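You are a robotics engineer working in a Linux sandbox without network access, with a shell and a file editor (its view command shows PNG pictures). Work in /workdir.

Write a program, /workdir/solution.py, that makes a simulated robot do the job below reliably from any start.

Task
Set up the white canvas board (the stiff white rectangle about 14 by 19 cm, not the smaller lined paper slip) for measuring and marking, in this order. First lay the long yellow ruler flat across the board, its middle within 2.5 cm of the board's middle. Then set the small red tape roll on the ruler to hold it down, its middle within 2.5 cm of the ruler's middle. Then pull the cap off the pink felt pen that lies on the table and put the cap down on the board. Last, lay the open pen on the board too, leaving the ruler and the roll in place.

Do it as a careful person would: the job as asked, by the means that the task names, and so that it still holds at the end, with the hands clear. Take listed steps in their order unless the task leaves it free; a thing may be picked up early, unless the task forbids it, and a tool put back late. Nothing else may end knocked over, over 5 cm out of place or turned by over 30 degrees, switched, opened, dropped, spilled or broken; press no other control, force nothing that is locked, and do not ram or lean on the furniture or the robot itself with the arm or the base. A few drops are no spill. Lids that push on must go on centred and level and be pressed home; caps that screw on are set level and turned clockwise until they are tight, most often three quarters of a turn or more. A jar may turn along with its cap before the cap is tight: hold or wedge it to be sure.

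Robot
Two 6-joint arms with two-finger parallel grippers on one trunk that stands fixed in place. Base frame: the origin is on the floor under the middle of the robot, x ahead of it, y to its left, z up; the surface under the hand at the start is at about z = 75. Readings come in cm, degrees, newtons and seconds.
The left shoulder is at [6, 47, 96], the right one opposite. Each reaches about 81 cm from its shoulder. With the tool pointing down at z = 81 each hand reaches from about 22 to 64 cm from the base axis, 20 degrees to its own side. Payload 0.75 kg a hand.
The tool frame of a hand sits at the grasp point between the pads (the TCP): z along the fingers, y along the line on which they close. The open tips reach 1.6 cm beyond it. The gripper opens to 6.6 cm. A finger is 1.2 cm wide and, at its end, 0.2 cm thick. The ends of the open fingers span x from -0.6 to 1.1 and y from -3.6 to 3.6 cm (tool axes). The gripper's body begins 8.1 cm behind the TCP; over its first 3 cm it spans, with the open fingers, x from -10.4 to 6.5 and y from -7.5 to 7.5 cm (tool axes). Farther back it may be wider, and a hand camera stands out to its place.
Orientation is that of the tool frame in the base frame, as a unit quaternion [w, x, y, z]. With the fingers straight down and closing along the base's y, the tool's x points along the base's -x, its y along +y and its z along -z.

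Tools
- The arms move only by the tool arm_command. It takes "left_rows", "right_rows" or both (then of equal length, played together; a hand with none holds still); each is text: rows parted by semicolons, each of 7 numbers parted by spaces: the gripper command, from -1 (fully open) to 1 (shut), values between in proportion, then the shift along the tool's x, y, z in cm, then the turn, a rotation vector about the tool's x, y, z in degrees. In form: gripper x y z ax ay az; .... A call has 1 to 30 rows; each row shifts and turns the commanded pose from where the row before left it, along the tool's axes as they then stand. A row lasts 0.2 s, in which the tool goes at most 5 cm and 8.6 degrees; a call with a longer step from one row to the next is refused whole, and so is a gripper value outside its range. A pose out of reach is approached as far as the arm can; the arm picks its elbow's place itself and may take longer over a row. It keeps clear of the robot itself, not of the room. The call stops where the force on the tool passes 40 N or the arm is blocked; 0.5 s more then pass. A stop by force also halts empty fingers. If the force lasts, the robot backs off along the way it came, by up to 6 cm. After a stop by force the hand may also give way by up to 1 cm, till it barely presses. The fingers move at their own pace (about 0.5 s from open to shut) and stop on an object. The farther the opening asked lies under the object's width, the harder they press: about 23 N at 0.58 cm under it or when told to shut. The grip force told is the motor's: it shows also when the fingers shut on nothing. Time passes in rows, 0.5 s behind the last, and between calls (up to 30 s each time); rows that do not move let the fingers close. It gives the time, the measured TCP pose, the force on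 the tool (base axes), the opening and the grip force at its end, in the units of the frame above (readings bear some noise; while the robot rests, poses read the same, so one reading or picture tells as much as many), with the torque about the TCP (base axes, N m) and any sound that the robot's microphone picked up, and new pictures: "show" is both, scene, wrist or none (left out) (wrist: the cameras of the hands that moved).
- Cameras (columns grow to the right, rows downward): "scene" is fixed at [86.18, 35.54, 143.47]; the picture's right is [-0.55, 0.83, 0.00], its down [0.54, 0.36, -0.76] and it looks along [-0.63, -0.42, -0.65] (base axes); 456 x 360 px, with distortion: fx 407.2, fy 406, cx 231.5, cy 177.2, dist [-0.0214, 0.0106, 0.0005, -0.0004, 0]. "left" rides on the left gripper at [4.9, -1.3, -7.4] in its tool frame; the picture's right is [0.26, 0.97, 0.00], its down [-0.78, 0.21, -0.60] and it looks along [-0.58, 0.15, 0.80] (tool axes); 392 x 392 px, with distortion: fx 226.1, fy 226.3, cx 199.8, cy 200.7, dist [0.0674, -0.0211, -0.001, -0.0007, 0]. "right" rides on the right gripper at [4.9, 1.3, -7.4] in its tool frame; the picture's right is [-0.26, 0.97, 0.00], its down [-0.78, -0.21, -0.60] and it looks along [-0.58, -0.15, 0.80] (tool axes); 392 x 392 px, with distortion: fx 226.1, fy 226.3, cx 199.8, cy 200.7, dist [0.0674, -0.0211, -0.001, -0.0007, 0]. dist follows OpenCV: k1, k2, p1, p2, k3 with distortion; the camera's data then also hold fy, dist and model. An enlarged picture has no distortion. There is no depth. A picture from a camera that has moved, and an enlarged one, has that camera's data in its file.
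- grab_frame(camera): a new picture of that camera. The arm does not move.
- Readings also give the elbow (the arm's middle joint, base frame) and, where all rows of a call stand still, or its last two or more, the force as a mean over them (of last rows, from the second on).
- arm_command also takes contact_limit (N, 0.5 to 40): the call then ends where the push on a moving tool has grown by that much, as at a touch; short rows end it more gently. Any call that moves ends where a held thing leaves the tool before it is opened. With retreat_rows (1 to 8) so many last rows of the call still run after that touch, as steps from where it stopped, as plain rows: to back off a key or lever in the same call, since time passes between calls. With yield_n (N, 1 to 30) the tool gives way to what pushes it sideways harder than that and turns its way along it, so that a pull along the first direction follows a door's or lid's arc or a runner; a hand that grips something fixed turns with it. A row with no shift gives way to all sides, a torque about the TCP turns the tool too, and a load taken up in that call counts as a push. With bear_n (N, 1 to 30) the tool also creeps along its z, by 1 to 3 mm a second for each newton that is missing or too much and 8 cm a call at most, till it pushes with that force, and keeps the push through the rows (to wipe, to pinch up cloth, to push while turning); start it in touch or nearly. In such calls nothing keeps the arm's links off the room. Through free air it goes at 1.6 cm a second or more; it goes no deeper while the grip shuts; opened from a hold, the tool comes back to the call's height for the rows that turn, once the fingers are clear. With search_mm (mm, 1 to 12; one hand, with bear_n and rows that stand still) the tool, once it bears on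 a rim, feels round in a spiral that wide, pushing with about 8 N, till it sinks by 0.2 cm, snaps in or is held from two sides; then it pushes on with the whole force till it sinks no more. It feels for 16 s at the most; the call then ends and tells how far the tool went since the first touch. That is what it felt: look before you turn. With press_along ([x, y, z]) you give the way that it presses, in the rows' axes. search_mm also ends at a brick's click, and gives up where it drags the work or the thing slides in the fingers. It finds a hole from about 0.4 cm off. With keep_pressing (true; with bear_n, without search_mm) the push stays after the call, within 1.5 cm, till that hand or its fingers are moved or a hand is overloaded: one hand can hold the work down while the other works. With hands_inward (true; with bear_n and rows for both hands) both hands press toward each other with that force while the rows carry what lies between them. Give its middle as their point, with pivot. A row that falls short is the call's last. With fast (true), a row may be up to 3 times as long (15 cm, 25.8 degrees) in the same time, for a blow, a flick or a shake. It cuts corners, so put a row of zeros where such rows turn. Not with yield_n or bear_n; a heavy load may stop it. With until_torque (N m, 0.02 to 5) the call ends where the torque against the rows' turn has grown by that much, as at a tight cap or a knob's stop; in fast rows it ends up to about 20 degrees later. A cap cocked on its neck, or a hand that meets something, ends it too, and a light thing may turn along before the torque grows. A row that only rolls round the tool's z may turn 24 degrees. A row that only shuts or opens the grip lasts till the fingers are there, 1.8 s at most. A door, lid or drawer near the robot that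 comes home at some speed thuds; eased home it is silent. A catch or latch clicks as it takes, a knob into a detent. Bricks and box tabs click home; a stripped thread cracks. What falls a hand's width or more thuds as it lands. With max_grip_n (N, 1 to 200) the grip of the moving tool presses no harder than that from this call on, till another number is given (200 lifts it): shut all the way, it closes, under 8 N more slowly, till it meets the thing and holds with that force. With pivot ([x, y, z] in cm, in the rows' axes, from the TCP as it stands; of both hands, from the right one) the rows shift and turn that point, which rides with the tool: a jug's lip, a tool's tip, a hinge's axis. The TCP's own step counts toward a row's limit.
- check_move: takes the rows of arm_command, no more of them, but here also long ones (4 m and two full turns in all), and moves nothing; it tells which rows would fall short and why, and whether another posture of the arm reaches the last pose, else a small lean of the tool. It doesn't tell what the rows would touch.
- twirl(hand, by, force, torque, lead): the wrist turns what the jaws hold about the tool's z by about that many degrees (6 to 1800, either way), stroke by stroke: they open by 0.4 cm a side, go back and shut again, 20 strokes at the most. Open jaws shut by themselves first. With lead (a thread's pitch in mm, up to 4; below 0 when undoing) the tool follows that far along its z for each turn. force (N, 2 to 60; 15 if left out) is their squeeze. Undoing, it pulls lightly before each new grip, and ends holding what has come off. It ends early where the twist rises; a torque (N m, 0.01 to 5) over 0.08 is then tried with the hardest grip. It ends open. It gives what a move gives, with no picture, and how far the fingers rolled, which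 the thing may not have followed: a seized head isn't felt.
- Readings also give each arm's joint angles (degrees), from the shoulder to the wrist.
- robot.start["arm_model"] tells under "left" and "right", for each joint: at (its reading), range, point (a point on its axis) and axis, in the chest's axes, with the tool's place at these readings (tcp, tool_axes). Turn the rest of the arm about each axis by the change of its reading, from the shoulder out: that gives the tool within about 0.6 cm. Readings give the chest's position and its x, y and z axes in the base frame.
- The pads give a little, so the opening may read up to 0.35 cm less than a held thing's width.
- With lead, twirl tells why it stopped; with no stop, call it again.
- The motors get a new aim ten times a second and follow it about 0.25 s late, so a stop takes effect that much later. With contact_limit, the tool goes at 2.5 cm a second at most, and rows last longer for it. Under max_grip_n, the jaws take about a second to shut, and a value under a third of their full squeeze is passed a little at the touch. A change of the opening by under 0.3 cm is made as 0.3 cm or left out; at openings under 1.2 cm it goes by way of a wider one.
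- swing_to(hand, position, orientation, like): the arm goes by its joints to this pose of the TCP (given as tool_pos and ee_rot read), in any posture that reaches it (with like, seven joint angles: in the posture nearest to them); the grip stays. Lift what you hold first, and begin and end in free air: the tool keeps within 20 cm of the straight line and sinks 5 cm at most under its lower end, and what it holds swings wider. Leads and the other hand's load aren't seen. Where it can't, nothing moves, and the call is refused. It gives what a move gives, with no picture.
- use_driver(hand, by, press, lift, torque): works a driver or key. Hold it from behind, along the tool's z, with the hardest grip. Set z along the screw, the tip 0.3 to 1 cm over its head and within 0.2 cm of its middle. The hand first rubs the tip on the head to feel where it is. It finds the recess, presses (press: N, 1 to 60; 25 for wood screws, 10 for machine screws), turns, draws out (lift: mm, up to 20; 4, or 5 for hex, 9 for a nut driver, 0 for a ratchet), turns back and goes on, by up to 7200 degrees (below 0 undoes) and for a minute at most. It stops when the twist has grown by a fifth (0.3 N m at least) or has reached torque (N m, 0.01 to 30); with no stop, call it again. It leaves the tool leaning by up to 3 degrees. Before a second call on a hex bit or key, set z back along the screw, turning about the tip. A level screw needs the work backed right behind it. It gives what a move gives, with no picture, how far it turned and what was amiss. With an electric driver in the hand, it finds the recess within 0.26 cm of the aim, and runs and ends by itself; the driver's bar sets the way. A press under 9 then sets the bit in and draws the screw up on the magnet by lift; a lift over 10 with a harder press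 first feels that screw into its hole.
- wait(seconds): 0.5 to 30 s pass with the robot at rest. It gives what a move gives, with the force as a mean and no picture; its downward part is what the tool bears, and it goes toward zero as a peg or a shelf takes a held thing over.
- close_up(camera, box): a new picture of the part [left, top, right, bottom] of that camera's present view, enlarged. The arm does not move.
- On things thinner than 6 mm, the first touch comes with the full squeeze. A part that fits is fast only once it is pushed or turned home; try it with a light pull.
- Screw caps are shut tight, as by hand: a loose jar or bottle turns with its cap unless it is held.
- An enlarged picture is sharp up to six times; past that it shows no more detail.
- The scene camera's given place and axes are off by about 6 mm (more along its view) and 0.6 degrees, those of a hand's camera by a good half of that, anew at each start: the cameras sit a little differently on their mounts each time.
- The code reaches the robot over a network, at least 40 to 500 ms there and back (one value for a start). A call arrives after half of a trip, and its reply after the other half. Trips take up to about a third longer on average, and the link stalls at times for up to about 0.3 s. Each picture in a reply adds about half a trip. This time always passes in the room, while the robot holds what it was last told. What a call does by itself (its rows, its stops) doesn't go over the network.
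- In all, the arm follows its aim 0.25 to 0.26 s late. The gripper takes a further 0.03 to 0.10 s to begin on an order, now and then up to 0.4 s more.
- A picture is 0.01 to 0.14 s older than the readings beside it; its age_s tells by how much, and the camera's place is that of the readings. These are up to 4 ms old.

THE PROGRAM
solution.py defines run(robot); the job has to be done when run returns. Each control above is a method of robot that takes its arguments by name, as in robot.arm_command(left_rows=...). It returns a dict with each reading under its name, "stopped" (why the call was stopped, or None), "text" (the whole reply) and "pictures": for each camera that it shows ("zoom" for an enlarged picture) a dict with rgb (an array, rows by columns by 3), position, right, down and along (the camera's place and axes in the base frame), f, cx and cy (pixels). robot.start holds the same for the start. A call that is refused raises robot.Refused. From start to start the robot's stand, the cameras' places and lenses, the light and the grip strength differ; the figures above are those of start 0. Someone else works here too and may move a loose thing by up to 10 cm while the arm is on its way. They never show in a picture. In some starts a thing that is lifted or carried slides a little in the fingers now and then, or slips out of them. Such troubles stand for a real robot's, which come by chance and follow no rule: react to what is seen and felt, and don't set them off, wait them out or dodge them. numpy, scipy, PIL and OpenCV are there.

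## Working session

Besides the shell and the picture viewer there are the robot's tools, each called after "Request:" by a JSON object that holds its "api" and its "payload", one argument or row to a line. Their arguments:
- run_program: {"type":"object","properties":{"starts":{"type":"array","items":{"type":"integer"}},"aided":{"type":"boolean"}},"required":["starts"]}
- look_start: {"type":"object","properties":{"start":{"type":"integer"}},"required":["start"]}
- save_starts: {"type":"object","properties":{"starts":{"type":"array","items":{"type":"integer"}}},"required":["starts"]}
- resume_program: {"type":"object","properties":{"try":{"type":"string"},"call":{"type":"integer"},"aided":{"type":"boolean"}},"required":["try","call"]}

Start 0 reads:
time: 0.0
left_tool_pos: [34.28, 8.94, 101.01]
left_ee_rot: [-0.004, 0.0, 1.0, 0.006]
left_ft_force: [0.9, -0.9, 0.4]
left_torque: [0.0, -0.02, 0.02]
left_grip_width: 6.6
left_gripper_force: 0.0
left_joint angles: [53.4, 24.2, 0.0, 65.7, 0.0, 90.9, 53.3]
left_elbow: [16.6, 32.81, 120.9]
right_tool_pos: [36.53, -20.45, 103.77]
right_ee_rot: [-0.003, -0.001, 1.0, -0.004]
right_ft_force: [0.1, 1.3, 0.7]
right_torque: [-0.04, 0.01, 0.01]
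right_grip_width: 6.6
right_gripper_force: 0.1
right_joint angles: [41.1, 9.2, 0.0, 82.6, -0.1, 88.9, 41.0]
right_elbow: [14.02, -40.0, 124.68]
chest position: [-0.0, 0.01, 96.01]
chest axes: [[1.0, 0.0, 0.0], [0.0, 1.0, 0.0], [0.0, 0.0, 1.0]]
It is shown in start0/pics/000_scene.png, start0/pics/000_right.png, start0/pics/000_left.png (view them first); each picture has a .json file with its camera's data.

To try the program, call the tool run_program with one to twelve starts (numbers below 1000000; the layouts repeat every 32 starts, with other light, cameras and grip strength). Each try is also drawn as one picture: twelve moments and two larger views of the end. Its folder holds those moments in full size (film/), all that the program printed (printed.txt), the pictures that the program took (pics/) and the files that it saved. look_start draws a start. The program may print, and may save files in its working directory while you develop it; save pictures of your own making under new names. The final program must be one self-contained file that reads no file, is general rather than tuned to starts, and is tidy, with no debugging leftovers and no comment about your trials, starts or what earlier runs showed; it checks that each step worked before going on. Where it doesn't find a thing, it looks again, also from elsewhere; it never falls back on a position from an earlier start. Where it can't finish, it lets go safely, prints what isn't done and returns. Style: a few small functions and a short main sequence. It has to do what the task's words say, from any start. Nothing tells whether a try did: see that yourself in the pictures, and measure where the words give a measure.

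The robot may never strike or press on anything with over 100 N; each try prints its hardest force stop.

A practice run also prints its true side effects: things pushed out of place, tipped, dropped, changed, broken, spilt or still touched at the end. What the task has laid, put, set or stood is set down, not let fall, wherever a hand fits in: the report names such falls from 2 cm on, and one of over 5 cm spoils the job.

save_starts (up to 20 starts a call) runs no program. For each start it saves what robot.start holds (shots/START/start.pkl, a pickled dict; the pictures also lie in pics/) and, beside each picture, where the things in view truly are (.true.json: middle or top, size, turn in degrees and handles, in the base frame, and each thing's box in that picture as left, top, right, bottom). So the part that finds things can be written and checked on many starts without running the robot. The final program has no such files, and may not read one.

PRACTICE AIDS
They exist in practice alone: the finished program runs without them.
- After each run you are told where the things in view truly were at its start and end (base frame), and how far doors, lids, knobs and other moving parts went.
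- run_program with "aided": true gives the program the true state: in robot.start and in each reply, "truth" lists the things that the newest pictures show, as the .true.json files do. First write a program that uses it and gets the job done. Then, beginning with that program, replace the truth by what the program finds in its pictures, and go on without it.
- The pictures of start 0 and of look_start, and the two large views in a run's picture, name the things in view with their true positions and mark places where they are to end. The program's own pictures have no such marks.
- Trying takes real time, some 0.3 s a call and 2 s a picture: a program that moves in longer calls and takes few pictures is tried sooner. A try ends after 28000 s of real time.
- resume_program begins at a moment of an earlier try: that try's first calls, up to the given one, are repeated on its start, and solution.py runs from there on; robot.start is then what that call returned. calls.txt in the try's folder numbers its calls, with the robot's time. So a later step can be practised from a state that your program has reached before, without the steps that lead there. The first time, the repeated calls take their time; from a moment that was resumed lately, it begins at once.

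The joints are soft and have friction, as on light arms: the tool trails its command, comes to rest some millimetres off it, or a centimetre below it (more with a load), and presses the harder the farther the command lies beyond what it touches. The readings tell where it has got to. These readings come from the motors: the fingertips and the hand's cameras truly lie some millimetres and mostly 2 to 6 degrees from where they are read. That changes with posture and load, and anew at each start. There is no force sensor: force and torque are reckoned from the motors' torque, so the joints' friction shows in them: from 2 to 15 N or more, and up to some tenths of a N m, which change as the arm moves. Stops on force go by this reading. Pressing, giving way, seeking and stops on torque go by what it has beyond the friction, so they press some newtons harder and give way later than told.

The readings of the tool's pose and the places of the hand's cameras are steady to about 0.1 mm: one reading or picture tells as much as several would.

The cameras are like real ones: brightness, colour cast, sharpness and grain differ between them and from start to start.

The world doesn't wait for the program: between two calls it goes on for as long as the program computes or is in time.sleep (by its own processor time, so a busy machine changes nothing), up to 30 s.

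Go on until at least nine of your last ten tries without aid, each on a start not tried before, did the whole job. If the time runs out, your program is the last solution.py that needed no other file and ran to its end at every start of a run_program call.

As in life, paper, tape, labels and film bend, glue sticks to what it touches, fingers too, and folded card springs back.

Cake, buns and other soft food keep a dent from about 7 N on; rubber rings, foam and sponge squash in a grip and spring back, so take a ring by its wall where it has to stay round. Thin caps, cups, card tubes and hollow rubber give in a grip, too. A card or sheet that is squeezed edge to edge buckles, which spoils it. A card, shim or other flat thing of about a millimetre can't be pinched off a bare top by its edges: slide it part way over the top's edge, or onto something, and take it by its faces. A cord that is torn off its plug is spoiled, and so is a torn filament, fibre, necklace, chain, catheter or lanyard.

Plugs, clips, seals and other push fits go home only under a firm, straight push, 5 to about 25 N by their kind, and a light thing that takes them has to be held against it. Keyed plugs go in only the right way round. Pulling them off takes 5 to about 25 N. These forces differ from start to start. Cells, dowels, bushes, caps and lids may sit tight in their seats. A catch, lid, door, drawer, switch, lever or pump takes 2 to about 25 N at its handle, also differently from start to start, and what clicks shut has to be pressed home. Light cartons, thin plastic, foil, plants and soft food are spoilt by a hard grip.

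```bash
cd /workdir; ls -laR . | head -50; cat start0/pics/*.json; nproc; free -g; python3 -c "import cv2, scipy, numpy, PIL; print(cv2.__version__, scipy.__version__, numpy.__version__, PIL.__version__)"; pip list 2>/dev/null
```

```text
.:
total 16
drwxr-xr-x  4 agent agent 4096 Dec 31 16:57 .
drwxr-xr-x 22 root  root  4096 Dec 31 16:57 ..
drwxr-xr-x  2 agent agent 4096 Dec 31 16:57 pics
drwxr-xr-x  3 agent agent 4096 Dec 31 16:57 start0

./pics:
total 8
drwxr-xr-x 2 agent agent 4096 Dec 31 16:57 .
drwxr-xr-x 4 agent agent 4096 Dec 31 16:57 ..

./start0:
total 12
drwxr-xr-x 3 agent agent 4096 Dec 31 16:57 .
drwxr-xr-x 4 agent agent 4096 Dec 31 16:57 ..
drwxr-xr-x 2 agent agent 4096 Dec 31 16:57 pics

./start0/pics:
total 656
drwxr-xr-x 2 agent agent   4096 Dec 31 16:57 .
drwxr-xr-x 3 agent agent   4096 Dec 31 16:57 ..
-rw-r--r-- 1 agent agent    271 Jan  1  1970 000_left.json
-rw-r--r-- 1 agent agent 183885 Jan  1  1970 000_left.png
-rw-r--r-- 1 agent agent    275 Jan  1  1970 000_right.json
-rw-r--r-- 1 agent agent 221001 Jan  1  1970 000_right.png
-rw-r--r-- 1 agent agent    273 Jan  1  1970 000_scene.json
-rw-r--r-- 1 agent agent 245336 Jan  1  1970 000_scene.png
{"position": [29.59, 7.54, 108.46], "right": [-0.2546, 0.967, 0.0116], "down": [0.7807, 0.1984, 0.5925], "along": [0.5707, 0.16, -0.8055], "f": 226.1, "cx": 199.8, "cy": 200.7, "fy": 226.3, "dist": [0.0674, -0.0211, -0.001, -0.0007, 0], "model": "radial", "age_s": 0.027}{"position": [31.68, -19.2, 111.2], "right": [0.2557, 0.9667, -0.0114], "down": [0.7798, -0.1992, 0.5934], "along": [0.5714, -0.1606, -0.8047], "f": 226.1, "cx": 199.8, "cy": 200.7, "fy": 226.3, "dist": [0.0674, -0.0211, -0.001, -0.0007, 0], "model": "radial", "age_s": 0.02}{"position": [86.18, 35.54, 143.47], "right": [-0.5505, 0.8348, 0.0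], "down": [0.5432, 0.3582, -0.7593], "along": [-0.6339, -0.418, -0.6507], "f": 407.2, "cx": 231.5, "cy": 177.2, "fy": 406.0, "dist": [-0.0214, 0.0106, 0.0005, -0.0004, 0], "model": "radial", "age_s": 0.06}2
               total        used        free      shared  buff/cache   available
Mem:               3           0           3           0           0           3
Swap:              0           0           0
4.12.0 1.16.1 2.3.5 12.3.0
```

View /workdir/start0/pics/000_scene.png

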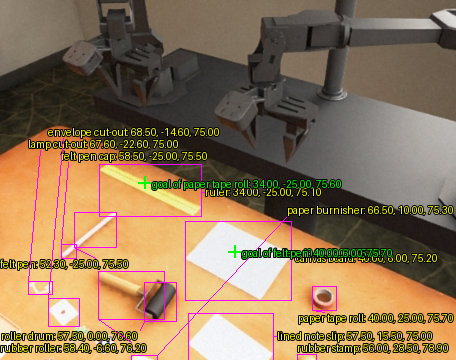

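View /workdir/start0/pics/000_right.png

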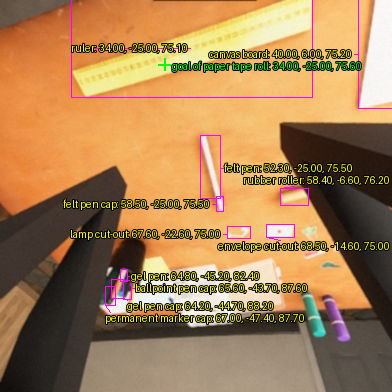

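View /workdir/start0/pics/000_left.png

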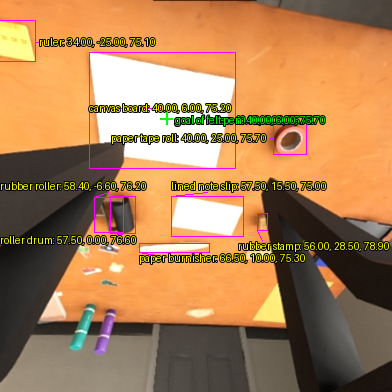

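Request:
{"api": "save_starts", "payload": {
  "starts": [0,1,2,3,4,5,6,7,8,9,10,11,12,13,14,15,16,17,18,19]
}}

```text
shots/0: start.pkl, pics/000_scene.true.json, pics/000_right.true.json, pics/000_left.true.json
shots/1: start.pkl, pics/000_scene.true.json, pics/000_right.true.json, pics/000_left.true.json
shots/2: start.pkl, pics/000_scene.true.json, pics/000_right.true.json, pics/000_left.true.json
shots/3: start.pkl, pics/000_scene.true.json, pics/000_right.true.json, pics/000_left.true.json
shots/4: start.pkl, pics/000_scene.true.json, pics/000_right.true.json, pics/000_left.true.json
shots/5: start.pkl, pics/000_scene.true.json, pics/000_right.true.json, pics/000_left.true.json
shots/6: start.pkl, pics/000_scene.true.json, pics/000_right.true.json, pics/000_left.true.json
shots/7: start.pkl, pics/000_scene.true.json, pics/000_right.true.json, pics/000_left.true.json
shots/8: start.pkl, pics/000_scene.true.json, pics/000_right.true.json, pics/000_left.true.json
shots/9: start.pkl, pics/000_scene.true.json, pics/000_right.true.json, pics/000_left.true.json
shots/10: start.pkl, pics/000_scene.true.json, pics/000_right.true.json, pics/000_left.true.json
shots/11: start.pkl, pics/000_scene.true.json, pics/000_right.true.json, pics/000_left.true.json
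shots/12: start.pkl, pics/000_scene.true.json, pics/000_right.true.json, pics/000_left.true.json
shots/13: start.pkl, pics/000_scene.true.json, pics/000_right.true.json, pics/000_left.true.json
shots/14: start.pkl, pics/000_scene.true.json, pics/000_right.true.json, pics/000_left.true.json
shots/15: start.pkl, pics/000_scene.true.json, pics/000_right.true.json, pics/000_left.true.json
shots/16: start.pkl, pics/000_scene.true.json, pics/000_right.true.json, pics/000_left.true.json
shots/17: start.pkl, pics/000_scene.true.json, pics/000_right.true.json, pics/000_left.true.json
shots/18: start.pkl, pics/000_scene.true.json, pics/000_right.true.json, pics/000_left.true.json
shots/19: start.pkl, pics/000_scene.true.json, pics/000_right.true.json, pics/000_left.true.json
```

```bash
cd /workdir; ls shots/0 shots/0/pics; cat shots/0/pics/000_scene.true.json; echo; python3 -c "
import pickle
s=pickle.load(open('shots/0/start.pkl','rb'))
for k,v in s.items():
    if k=='pictures':
        for c,p in v.items():
            print(c,{a:(b if a!='rgb' else b.shape) for a,b in p.items()})
    else: print(k,':',v)
"
```

```text
shots/0:
pics
start.pkl

shots/0/pics:
000_left.json
000_left.png
000_left.true.json
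000_right.json
000_right.png
000_right.true.json
000_scene.json
000_scene.png
000_scene.true.json
{"time_s": 0.0, "things": [{"name": "ruler", "centre": [34.0, -25.0, 75.1], "size": [31.2, 3.4, 0.3], "yaw": 90.0, "tilt": 0, "foot_top_z": [75.0, 75.3], "box": [99, 164, 201, 216]}, {"name": "canvas board", "centre": [40.0, 6.0, 75.2], "size": [18.0, 13.0, 0.4], "yaw": 90.0, "tilt": 0, "foot_top_z": [75.0, 75.4], "box": [185, 221, 291, 300]}, {"name": "paper tape roll", "centre": [40.0, 25.0, 75.7], "size": [4.2, 4.0, 1.5], "yaw": 90.0, "tilt": 0, "foot_top_z": [75.0, 76.5], "box": [312, 286, 336, 310]}, {"name": "felt pen", "centre": [52.3, -25.0, 75.5], "size": [0.9, 0.9, 14.6], "yaw": 90.0, "tilt": 90, "foot_top_z": [75.0, 76.0], "box": [74, 212, 116, 247]}, {"name": "roller drum", "centre": [57.5, 0.0, 76.6], "moves": "turns", "axis": [-0.99, -0.14, 0.0], "pivot": [57.5, 0.0, 76.6], "now": 0.6, "shut_open": [0.0, 360.0], "box": [144, 282, 176, 321]}, {"name": "lined note slip", "centre": [57.5, 15.5, 75.0], "corners": [[53.2, 9.5, 75.0], [60.7, 8.8, 75.0], [61.8, 21.5, 75.0], [54.3, 22.2, 75.0]], "top_z": 75.0, "own_corners": [[60.7, 8.8, 75.0], [61.8, 21.5, 75.0], [54.3, 22.2, 75.0], [53.2, 9.5, 75.0]], "lies_open": 1.0, "box": [188, 313, 273, 362]}, {"name": "felt pen cap", "centre": [58.5, -25.0, 75.5], "size": [1.1, 1.1, 3.4], "yaw": 90.0, "tilt": 90, "foot_top_z": [75.0, 76.1], "box": [61, 244, 76, 258]}, {"name": "rubber stamp", "centre": [56.0, 28.5, 78.9], "size": [6.2, 3.2, 7.8], "yaw": 105.0, "tilt": 0, "foot_top_z": [75.0, 82.8], "handles": [[56.0, 28.5, 81.1]], "box": [297, 354, 316, 361]}, {"name": "rubber roller", "centre": [58.4, -6.6, 76.2], "size": [14.6, 7.2, 2.3], "yaw": 98.0, "tilt": 1, "foot_top_z": [75.0, 77.5], "box": [98, 271, 164, 319]}, {"name":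 "gel pen cap", "centre": [64.2, -44.7, 88.2], "size": [1.0, 1.0, 3.4], "yaw": 172.0, "tilt": 8, "foot_top_z": [86.5, 90.0]}, {"name": "ballpoint pen cap", "centre": [65.6, -43.7, 87.6], "size": [0.9, 0.9, 3.4], "yaw": 127.0, "tilt": 8, "foot_top_z": [85.9, 89.4]}, {"name": "paper burnisher", "centre": [66.5, 10.0, 75.3], "size": [15.0, 2.2, 0.6], "yaw": 102.0, "tilt": 0, "foot_top_z": [75.0, 75.6], "box": [131, 355, 157, 362]}, {"name": "lamp cut-out", "centre": [67.6, -22.6, 75.0], "corners": [[65.8, -21.4, 75.0], [67.1, -25.0, 75.0], [68.6, -25.3, 75.0], [67.1, -20.3, 75.1]], "top_z": 75.1, "own_corners": [[68.6, -25.3, 75.0], [68.9, -22.1, 75.0], [65.8, -21.4, 75.0], [67.1, -25.0, 75.0]], "lies_open": 1.0, "box": [28, 281, 52, 294]}, {"name": "permanent marker cap", "centre": [67.0, -47.4, 87.7], "size": [1.2, 1.2, 3.4], "yaw": 90.0, "tilt": 0, "foot_top_z": [86.0, 89.4]}, {"name": "gel pen", "centre": [64.8, -45.2, 82.4], "size": [0.9, 0.9, 14.0], "yaw": 172.0, "tilt": 8, "foot_top_z": [75.4, 89.4]}, {"name": "envelope cut-out", "centre": [68.5, -14.6, 75.0], "corners": [[66.5, -16.9, 75.0], [69.8, -17.3, 75.0], [70.5, -12.2, 75.1], [67.2, -11.7, 75.1]], "top_z": 75.1, "own_corners": [[69.8, -17.3, 75.0], [70.5, -12.2, 75.1], [67.2, -11.7, 75.1], [66.5, -16.9, 75.0]], "lies_open": 1.0, "box": [48, 298, 79, 326]}]}
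stopped : None
text : time: 0.0
left_tool_pos: [34.28, 8.94, 101.01]
left_ee_rot: [-0.004, 0.0, 1.0, 0.006]
left_ft_force: [0.9, -0.9, 0.4]
left_torque: [0.0, -0.02, 0.02]
left_grip_width: 6.6
left_gripper_force: 0.0
left_joint angles: [53.4, 24.2, 0.0, 65.7, 0.0, 90.9, 53.3]
left_elbow: [16.6, 32.81, 120.9]
right_tool_pos: [36.53, -20.45, 103.77]
right_ee_rot: [-0.003, -0.001, 1.0, -0.004]
right_ft_force: [0.1, 1.3, 0.7]
right_torque: [-0.04, 0.01, 0.01]
right_grip_width: 6.6
right_gripper_force: 0.1
right_joint angles: [41.1, 9.2, 0.0, 82.6, -0.1, 88.9, 41.0]
right_elbow: [14.02, -40.0, 124.68]
chest position: [-0.0, 0.01, 96.01]
chest axes: [[1.0, 0.0, 0.0], [0.0, 1.0, 0.0], [0.0, 0.0, 1.0]]
time : 0.0
left_tool_pos : [34.28, 8.94, 101.01]
left_ee_rot : [-0.004, 0.0, 1.0, 0.006]
left_ft_force : [0.9, -0.9, 0.4]
left_torque : [0.0, -0.02, 0.02]
left_grip_width : 6.6
left_gripper_force : 0.0
left_joint angles : [53.4, 24.2, 0.0, 65.7, 0.0, 90.9, 53.3]
left_elbow : [16.6, 32.81, 120.9]
right_tool_pos : [36.53, -20.45, 103.77]
right_ee_rot : [-0.003, -0.001, 1.0, -0.004]
right_ft_force : [0.1, 1.3, 0.7]
right_torque : [-0.04, 0.01, 0.01]
right_grip_width : 6.6
right_gripper_force : 0.1
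right_joint angles : [41.1, 9.2, 0.0, 82.6, -0.1, 88.9, 41.0]
right_elbow : [14.02, -40.0, 124.68]
chest position : [-0.0, 0.01, 96.01]
chest axes : [[1.0, 0.0, 0.0], [0.0, 1.0, 0.0], [0.0, 0.0, 1.0]]
scene {'position': array([ 86.18,  35.54, 143.47]), 'right': array([-0.5505,  0.8348,  0.    ]), 'down': array([ 0.5432,  0.3582, -0.7593]), 'along': array([-0.6339, -0.418 , -0.6507]), 'f': 407.2, 'cx': 231.5, 'cy': 177.2, 'fy': 406.0, 'dist': array([-0.0214,  0.0106,  0.0005, -0.0004,  0.    ]), 'model': 'radial', 'age_s': 0.06, 'rgb': (360, 456, 3)}
right {'position': array([ 31.68, -19.2 , 111.2 ]), 'right': array([ 0.2557,  0.9667, -0.0114]), 'down': array([ 0.7798, -0.1992,  0.5934]), 'along': array([ 0.5714, -0.1606, -0.8047]), 'f': 226.1, 'cx': 199.8, 'cy': 200.7, 'fy': 226.3, 'dist': array([ 0.0674, -0.0211, -0.001 , -0.0007,  0.    ]), 'model': 'radial', 'age_s': 0.02, 'rgb': (392, 392, 3)}
left {'position': array([ 29.59,   7.54, 108.46]), 'right': array([-0.2546,  0.967 ,  0.0116]), 'down': array([0.7807, 0.1984, 0.5925]), 'along': array([ 0.5707,  0.16  , -0.8055]), 'f': 226.1, 'cx': 199.8, 'cy': 200.7, 'fy': 226.3, 'dist': array([ 0.0674, -0.0211, -0.001 , -0.0007,  0.    ]), 'model': 'radial', 'age_s': 0.027, 'rgb': (392, 392, 3)}
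arm_model : {'left': {'at': [53.41, 24.2, 0.01, 65.73, -0.02, 90.9, 53.32], 'range': [[-175.0, 175.0], [-104.0, 70.0], [0.0, 0.0], [2.0, 178.0], [-175.0, 175.0], [-105.0, 126.0], [-175.0, 175.0]], 'point': [[6.0, 47.0, -4.8], [6.0, 47.0, 0.0], [6.0, 47.0, 0.0], [16.57, 32.77, 24.92], [28.49, 16.71, 24.95], [34.45, 8.68, 24.96], [34.36, 8.8, 14.49]], 'axis': [[0.0, 0.0, -1.0], [0.8029, 0.5961, 0.0], [0.0, 0.0, 0.0], [0.8029, 0.5961, 0.0], [-0.5961, 0.8029, -0.0012], [0.8029, 0.5961, 0.0003], [0.0084, -0.0119, 0.9999]], 'slides': [False, False, False, False, False, False, False], 'tcp': [34.29, 8.92, 4.99], 'tool_axes': [[-1.0, 0.0007, 0.0077], [0.0008, 0.9999, 0.0119], [-0.0076, 0.0119, -0.9999]]}, 'right': {'at': [41.08, 9.19, 0.0, 82.56, -0.09, 88.86, 40.98], 'range': [[-175.0, 175.0], [-104.0, 70.0], [0.0, 0.0], [2.0, 178.0], [-175.0, 175.0], [-105.0, 126.0], [-175.0, 175.0]], 'point': [[6.0, -47.0, -4.8], [6.0, -47.0, 0.0], [6.0, -47.0, 0.0], [14.04, -39.99, 28.66], [29.11, -26.86, 28.06], [36.65, -20.29, 27.75], [36.57, -20.37, 17.28]], 'axis': [[0.0, 0.0, 1.0], [-0.6571, 0.7538, 0.0], [0.0, 0.0, 0.0], [-0.6571, 0.7538, 0.0], [0.7535, 0.6567, -0.0305], [-0.6571, 0.7538, -0.0016], [-0.007, -0.0082, -0.9999]], 'slides': [False, False, False, False, False, False, False], 'tcp': [36.51, -20.45, 7.78], 'tool_axes': [[-1.0, -0.0009, 0.0062], [-0.001, 1.0, -0.0082], [-0.0062, -0.0082, -0.9999]]}}
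```

Request:
{"api": "save_starts", "payload": {
  "starts": [20,21,22,23,24,25,26,27,28,29,30,31]
}}

```text
shots/20: start.pkl, pics/000_scene.true.json, pics/000_right.true.json, pics/000_left.true.json
shots/21: start.pkl, pics/000_scene.true.json, pics/000_right.true.json, pics/000_left.true.json
shots/22: start.pkl, pics/000_scene.true.json, pics/000_right.true.json, pics/000_left.true.json
shots/23: start.pkl, pics/000_scene.true.json, pics/000_right.true.json, pics/000_left.true.json
shots/24: start.pkl, pics/000_scene.true.json, pics/000_right.true.json, pics/000_left.true.json
shots/25: start.pkl, pics/000_scene.true.json, pics/000_right.true.json, pics/000_left.true.json
shots/26: start.pkl, pics/000_scene.true.json, pics/000_right.true.json, pics/000_left.true.json
shots/27: start.pkl, pics/000_scene.true.json, pics/000_right.true.json, pics/000_left.true.json
shots/28: start.pkl, pics/000_scene.true.json, pics/000_right.true.json, pics/000_left.true.json
shots/29: start.pkl, pics/000_scene.true.json, pics/000_right.true.json, pics/000_left.true.json
shots/30: start.pkl, pics/000_scene.true.json, pics/000_right.true.json, pics/000_left.true.json
shots/31: start.pkl, pics/000_scene.true.json, pics/000_right.true.json, pics/000_left.true.json
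```

```bash
cd /workdir; mkdir -p dev; cat > dev/mont.py <<'E'
import pickle,sys,numpy as np,cv2
from PIL import Image
def mont(starts,name):
    rows=[]
    for s in starts:
        d=pickle.load(open(f'shots/{s}/start.pkl','rb'))['pictures']
        ims=[]
        for c in ('scene','left','right'):
            im=d[c]['rgb']; 
            im=np.pad(im,((0,max(0,392-im.shape[0])),(0,0),(0,0)))[:392]
            ims.append(im.copy())
        r=np.ascontiguousarray(np.hstack(ims))
        cv2.putText(r,str(s),(5,20),0,0.7,(0,255,0),2)
        rows.append(r)
    w=max(r.shape[1] for r in rows)
    Image.fromarray(np.vstack([np.pad(r,((0,0),(0,w-r.shape[1]),(0,0))) for r in rows])).save(name)
if __name__=='__main__':
    mont([int(a) for a in sys.argv[2:]],sys.argv[1])
E
python3 dev/mont.py dev/m0.png 0 1 2 3;python3 dev/mont.py dev/m1.png 4 5 6 7
python3 - <<'E'
import json,pickle
for s in range(32):
    T={}
    for c in ('scene','left','right'):
        try:
            for t in json.load(open(f'/workdir/shots/{s}/pics/000_{c}.true.json'))['things']:
                T.setdefault(t['name'],t)
        except Exception as e: pass
    try: d=pickle.load(open(f'/workdir/shots/{s}/start.pkl','rb'))
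    except: continue
    print(s,' | '.join(f"{n[:6]} {T[n]['centre']} {T[n]['yaw']} {T[n]['size']}" if n in T else n+' MISSING' for n in ('ruler','canvas board','paper tape roll','felt pen','felt pen cap')))
E
```

```text
0 ruler [34.0, -25.0, 75.1] 90.0 [31.2, 3.4, 0.3] | canvas [40.0, 6.0, 75.2] 90.0 [18.0, 13.0, 0.4] | paper  [40.0, 25.0, 75.7] 90.0 [4.2, 4.0, 1.5] | felt p [52.3, -25.0, 75.5] 90.0 [0.9, 0.9, 14.6] | felt p [58.5, -25.0, 75.5] 90.0 [1.1, 1.1, 3.4]
1 ruler [29.0, -25.0, 75.1] 90.0 [31.2, 3.4, 0.3] | canvas [35.0, 6.0, 75.2] 90.0 [18.0, 13.0, 0.4] | paper  [35.0, 25.0, 75.7] 90.0 [4.2, 4.0, 1.5] | felt p [47.3, -25.0, 75.5] 90.0 [0.9, 0.9, 14.6] | felt p [53.5, -25.0, 75.5] 90.0 [1.1, 1.1, 3.4]
2 ruler [24.0, -25.0, 75.1] 90.0 [31.2, 3.4, 0.3] | canvas [30.0, 6.0, 75.2] 90.0 [18.0, 13.0, 0.4] | paper  [30.0, 25.0, 75.7] 90.0 [4.2, 4.0, 1.5] | felt p [42.3, -25.0, 75.5] 90.0 [0.9, 0.9, 14.6] | felt p [48.5, -25.0, 75.5] 90.0 [1.1, 1.1, 3.4]
3 ruler [34.0, -25.0, 75.1] 90.0 [31.2, 3.4, 0.3] | canvas [40.0, 6.0, 75.2] 90.0 [18.0, 13.0, 0.4] | paper  [40.0, 25.0, 75.7] 90.0 [4.2, 4.0, 1.5] | felt p [52.3, -25.0, 75.5] 90.0 [0.9, 0.9, 14.6] | felt p [58.5, -25.0, 75.5] 90.0 [1.1, 1.1, 3.4]
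4 ruler [29.0, -25.0, 75.1] 90.0 [31.2, 3.4, 0.3] | canvas [35.0, 6.0, 75.2] 90.0 [18.0, 13.0, 0.4] | paper  [35.0, 25.0, 75.7] 90.0 [4.2, 4.0, 1.5] | felt p [47.3, -25.0, 75.5] 90.0 [0.9, 0.9, 14.6] | felt p [53.5, -25.0, 75.5] 90.0 [1.1, 1.1, 3.4]
5 ruler [24.0, -25.0, 75.1] 90.0 [31.2, 3.4, 0.3] | canvas [30.0, 6.0, 75.2] 90.0 [18.0, 13.0, 0.4] | paper  [30.0, 25.0, 75.7] 90.0 [4.2, 4.0, 1.5] | felt p [42.3, -25.0, 75.5] 90.0 [0.9, 0.9, 14.6] | felt p [48.5, -25.0, 75.5] 90.0 [1.1, 1.1, 3.4]
6 ruler [34.0, -25.0, 75.1] 90.0 [31.2, 3.4, 0.3] | canvas [40.0, 6.0, 75.2] 90.0 [18.0, 13.0, 0.4] | paper  [40.0, 25.0, 75.7] 90.0 [4.2, 4.0, 1.5] | felt p [52.3, -25.0, 75.5] 90.0 [0.9, 0.9, 14.6] | felt p [58.5, -25.0, 75.5] 90.0 [1.1, 1.1, 3.4]
7 ruler [29.0, -25.0, 75.1] 90.0 [31.2, 3.4, 0.3] | canvas [35.0, 6.0, 75.2] 90.0 [18.0, 13.0, 0.4] | paper  [35.0, 25.0, 75.7] 90.0 [4.2, 4.0, 1.5] | felt p [47.3, -25.0, 75.5] 90.0 [0.9, 0.9, 14.6] | felt p [53.5, -25.0, 75.5] 90.0 [1.1, 1.1, 3.4]
8 ruler [24.0, -25.0, 75.1] 90.0 [31.2, 3.4, 0.3] | canvas [30.0, 6.0, 75.2] 90.0 [18.0, 13.0, 0.4] | paper  [30.0, 25.0, 75.7] 90.0 [4.2, 4.0, 1.5] | felt p [42.3, -25.0, 75.5] 90.0 [0.9, 0.9, 14.6] | felt p [48.5, -25.0, 75.5] 90.0 [1.1, 1.1, 3.4]
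9 ruler [34.0, -25.0, 75.1] 90.0 [31.2, 3.4, 0.3] | canvas [40.0, 6.0, 75.2] 90.0 [18.0, 13.0, 0.4] | paper  [40.0, 25.0, 75.7] 90.0 [4.2, 4.0, 1.5] | felt p [52.3, -25.0, 75.5] 90.0 [0.9, 0.9, 14.6] | felt p [58.5, -25.0, 75.5] 90.0 [1.1, 1.1, 3.4]
10 ruler [29.0, -25.0, 75.1] 90.0 [31.2, 3.4, 0.3] | canvas [35.0, 6.0, 75.2] 90.0 [18.0, 13.0, 0.4] | paper  [35.0, 25.0, 75.7] 90.0 [4.2, 4.0, 1.5] | felt p [47.3, -25.0, 75.5] 90.0 [0.9, 0.9, 14.6] | felt p [53.5, -25.0, 75.5] 90.0 [1.1, 1.1, 3.4]
11 ruler [24.0, -25.0, 75.1] 90.0 [31.2, 3.4, 0.3] | canvas [30.0, 6.0, 75.2] 90.0 [18.0, 13.0, 0.4] | paper  [30.0, 25.0, 75.7] 90.0 [4.2, 4.0, 1.5] | felt p [42.3, -25.0, 75.5] 90.0 [0.9, 0.9, 14.6] | felt p [48.5, -25.0, 75.5] 90.0 [1.1, 1.1, 3.4]
12 ruler [34.0, -25.0, 75.1] 90.0 [31.2, 3.4, 0.3] | canvas [40.0, 6.0, 75.2] 90.0 [18.0, 13.0, 0.4] | paper  [40.0, 25.0, 75.7] 90.0 [4.2, 4.0, 1.5] | felt p [52.3, -25.0, 75.5] 90.0 [0.9, 0.9, 14.6] | felt p [58.5, -25.0, 75.5] 90.0 [1.1, 1.1, 3.4]
13 ruler [29.0, -25.0, 75.1] 90.0 [31.2, 3.4, 0.3] | canvas [35.0, 6.0, 75.2] 90.0 [18.0, 13.0, 0.4] | paper  [35.0, 25.0, 75.7] 90.0 [4.2, 4.0, 1.5] | felt p [47.3, -25.0, 75.5] 90.0 [0.9, 0.9, 14.6] | felt p [53.5, -25.0, 75.5] 90.0 [1.1, 1.1, 3.4]
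14 ruler [24.0, -25.0, 75.1] 90.0 [31.2, 3.4, 0.3] | canvas [30.0, 6.0, 75.2] 90.0 [18.0, 13.0, 0.4] | paper  [30.0, 25.0, 75.7] 90.0 [4.2, 4.0, 1.5] | felt p [42.3, -25.0, 75.5] 90.0 [0.9, 0.9, 14.6] | felt p [48.5, -25.0, 75.5] 90.0 [1.1, 1.1, 3.4]
15 ruler [34.0, -25.0, 75.1] 90.0 [31.2, 3.4, 0.3] | canvas [40.0, 6.0, 75.2] 90.0 [18.0, 13.0, 0.4] | paper  [40.0, 25.0, 75.7] 90.0 [4.2, 4.0, 1.5] | felt p [52.3, -25.0, 75.5] 90.0 [0.9, 0.9, 14.6] | felt p [58.5, -25.0, 75.5] 90.0 [1.1, 1.1, 3.4]
16 ruler [29.0, -25.0, 75.1] 90.0 [31.2, 3.4, 0.3] | canvas [35.0, 6.0, 75.2] 90.0 [18.0, 13.0, 0.4] | paper  [35.0, 25.0, 75.7] 90.0 [4.2, 4.0, 1.5] | felt p [47.3, -25.0, 75.5] 90.0 [0.9, 0.9, 14.6] | felt p [53.5, -25.0, 75.5] 90.0 [1.1, 1.1, 3.4]
17 ruler [24.0, -25.0, 75.1] 90.0 [31.2, 3.4, 0.3] | canvas [30.0, 6.0, 75.2] 90.0 [18.0, 13.0, 0.4] | paper  [30.0, 25.0, 75.7] 90.0 [4.2, 4.0, 1.5] | felt p [42.3, -25.0, 75.5] 90.0 [0.9, 0.9, 14.6] | felt p [48.5, -25.0, 75.5] 90.0 [1.1, 1.1, 3.4]
18 ruler [29.0, -25.0, 75.1] 90.0 [31.2, 3.4, 0.3] | canvas [35.0, 6.0, 75.2] 90.0 [18.0, 13.0, 0.4] | paper  [35.0, 25.0, 75.7] 90.0 [4.2, 4.0, 1.5] | felt p [47.3, -25.0, 75.5] 90.0 [0.9, 0.9, 14.6] | felt p [53.5, -25.0, 75.5] 90.0 [1.1, 1.1, 3.4]
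19 ruler [24.0, -25.0, 75.1] 90.0 [31.2, 3.4, 0.3] | canvas [30.0, 6.0, 75.2] 90.0 [18.0, 13.0, 0.4] | paper  [30.0, 25.0, 75.7] 90.0 [4.2, 4.0, 1.5] | felt p [42.3, -25.0, 75.5] 90.0 [0.9, 0.9, 14.6] | felt p [48.5, -25.0, 75.5] 90.0 [1.1, 1.1, 3.4]
20 ruler [29.0, -25.0, 75.1] 90.0 [31.2, 3.4, 0.3] | canvas [35.0, 6.0, 75.2] 90.0 [18.0, 13.0, 0.4] | paper  [35.0, 25.0, 75.7] 90.0 [4.2, 4.0, 1.5] | felt p [47.3, -25.0, 75.5] 90.0 [0.9, 0.9, 14.6] | felt p [53.5, -25.0, 75.5] 90.0 [1.1, 1.1, 3.4]
21 ruler [24.0, -25.0, 75.1] 90.0 [31.2, 3.4, 0.3] | canvas [30.0, 6.0, 75.2] 90.0 [18.0, 13.0, 0.4] | paper  [30.0, 25.0, 75.7] 90.0 [4.2, 4.0, 1.5] | felt p [42.3, -25.0, 75.5] 90.0 [0.9, 0.9, 14.6] | felt p [48.5, -25.0, 75.5] 90.0 [1.1, 1.1, 3.4]
22 ruler [29.0, -25.0, 75.1] 90.0 [31.2, 3.4, 0.3] | canvas [35.0, 6.0, 75.2] 90.0 [18.0, 13.0, 0.4] | paper  [35.0, 25.0, 75.7] 90.0 [4.2, 4.0, 1.5] | felt p [47.3, -25.0, 75.5] 90.0 [0.9, 0.9, 14.6] | felt p [53.5, -25.0, 75.5] 90.0 [1.1, 1.1, 3.4]
23 ruler [24.0, -25.0, 75.1] 90.0 [31.2, 3.4, 0.3] | canvas [30.0, 6.0, 75.2] 90.0 [18.0, 13.0, 0.4] | paper  [30.0, 25.0, 75.7] 90.0 [4.2, 4.0, 1.5] | felt p [42.3, -25.0, 75.5] 90.0 [0.9, 0.9, 14.6] | felt p [48.5, -25.0, 75.5] 90.0 [1.1, 1.1, 3.4]
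24 ruler [24.0, -25.0, 75.1] 90.0 [31.2, 3.4, 0.3] | canvas [30.0, 6.0, 75.2] 90.0 [18.0, 13.0, 0.4] | paper  [30.0, 25.0, 75.7] 90.0 [4.2, 4.0, 1.5] | felt p [42.3, -25.0, 75.5] 90.0 [0.9, 0.9, 14.6] | felt p [48.5, -25.0, 75.5] 90.0 [1.1, 1.1, 3.4]
25 ruler [24.0, -25.0, 75.1] 90.0 [31.2, 3.4, 0.3] | canvas [30.0, 6.0, 75.2] 90.0 [18.0, 13.0, 0.4] | paper  [30.0, 25.0, 75.7] 90.0 [4.2, 4.0, 1.5] | felt p [42.3, -25.0, 75.5] 90.0 [0.9, 0.9, 14.6] | felt p [48.5, -25.0, 75.5] 90.0 [1.1, 1.1, 3.4]
26 ruler [24.0, -25.0, 75.1] 90.0 [31.2, 3.4, 0.3] | canvas [30.0, 6.0, 75.2] 90.0 [18.0, 13.0, 0.4] | paper  [30.0, 25.0, 75.7] 90.0 [4.2, 4.0, 1.5] | felt p [42.3, -25.0, 75.5] 90.0 [0.9, 0.9, 14.6] | felt p [48.5, -25.0, 75.5] 90.0 [1.1, 1.1, 3.4]
27 ruler [24.0, -25.0, 75.1] 90.0 [31.2, 3.4, 0.3] | canvas [30.0, 6.0, 75.2] 90.0 [18.0, 13.0, 0.4] | paper  [30.0, 25.0, 75.7] 90.0 [4.2, 4.0, 1.5] | felt p [42.3, -25.0, 75.5] 90.0 [0.9, 0.9, 14.6] | felt p [48.5, -25.0, 75.5] 90.0 [1.1, 1.1, 3.4]
28 ruler [24.0, -25.0, 75.1] 90.0 [31.2, 3.4, 0.3] | canvas [30.0, 6.0, 75.2] 90.0 [18.0, 13.0, 0.4] | paper  [30.0, 25.0, 75.7] 90.0 [4.2, 4.0, 1.5] | felt p [42.3, -25.0, 75.5] 90.0 [0.9, 0.9, 14.6] | felt p [48.5, -25.0, 75.5] 90.0 [1.1, 1.1, 3.4]
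29 ruler [24.0, -25.0, 75.1] 90.0 [31.2, 3.4, 0.3] | canvas [30.0, 6.0, 75.2] 90.0 [18.0, 13.0, 0.4] | paper  [30.0, 25.0, 75.7] 90.0 [4.2, 4.0, 1.5] | felt p [42.3, -25.0, 75.5] 90.0 [0.9, 0.9, 14.6] | felt p [53.1, -48.4, 89.4] -91.0 [1.1, 1.1, 3.4]
30 ruler [24.0, -25.0, 75.1] 90.0 [31.2, 3.4, 0.3] | canvas [30.0, 6.0, 75.2] 90.0 [18.0, 13.0, 0.4] | paper  [30.0, 25.0, 75.7] 90.0 [4.2, 4.0, 1.5] | felt p [42.3, -25.0, 75.5] 90.0 [0.9, 0.9, 14.6] | felt p [48.5, -25.0, 75.5] 90.0 [1.1, 1.1, 3.4]
31 ruler [24.0, -25.0, 75.1] 90.0 [31.2, 3.4, 0.3] | canvas [30.0, 6.0, 75.2] 90.0 [18.0, 13.0, 0.4] | paper  [30.0, 25.0, 75.7] 90.0 [4.2, 4.0, 1.5] | felt p [42.3, -25.0, 75.5] 90.0 [0.9, 0.9, 14.6] | felt p [48.5, -25.0, 75.5] 90.0 [1.1, 1.1, 3.4]
```

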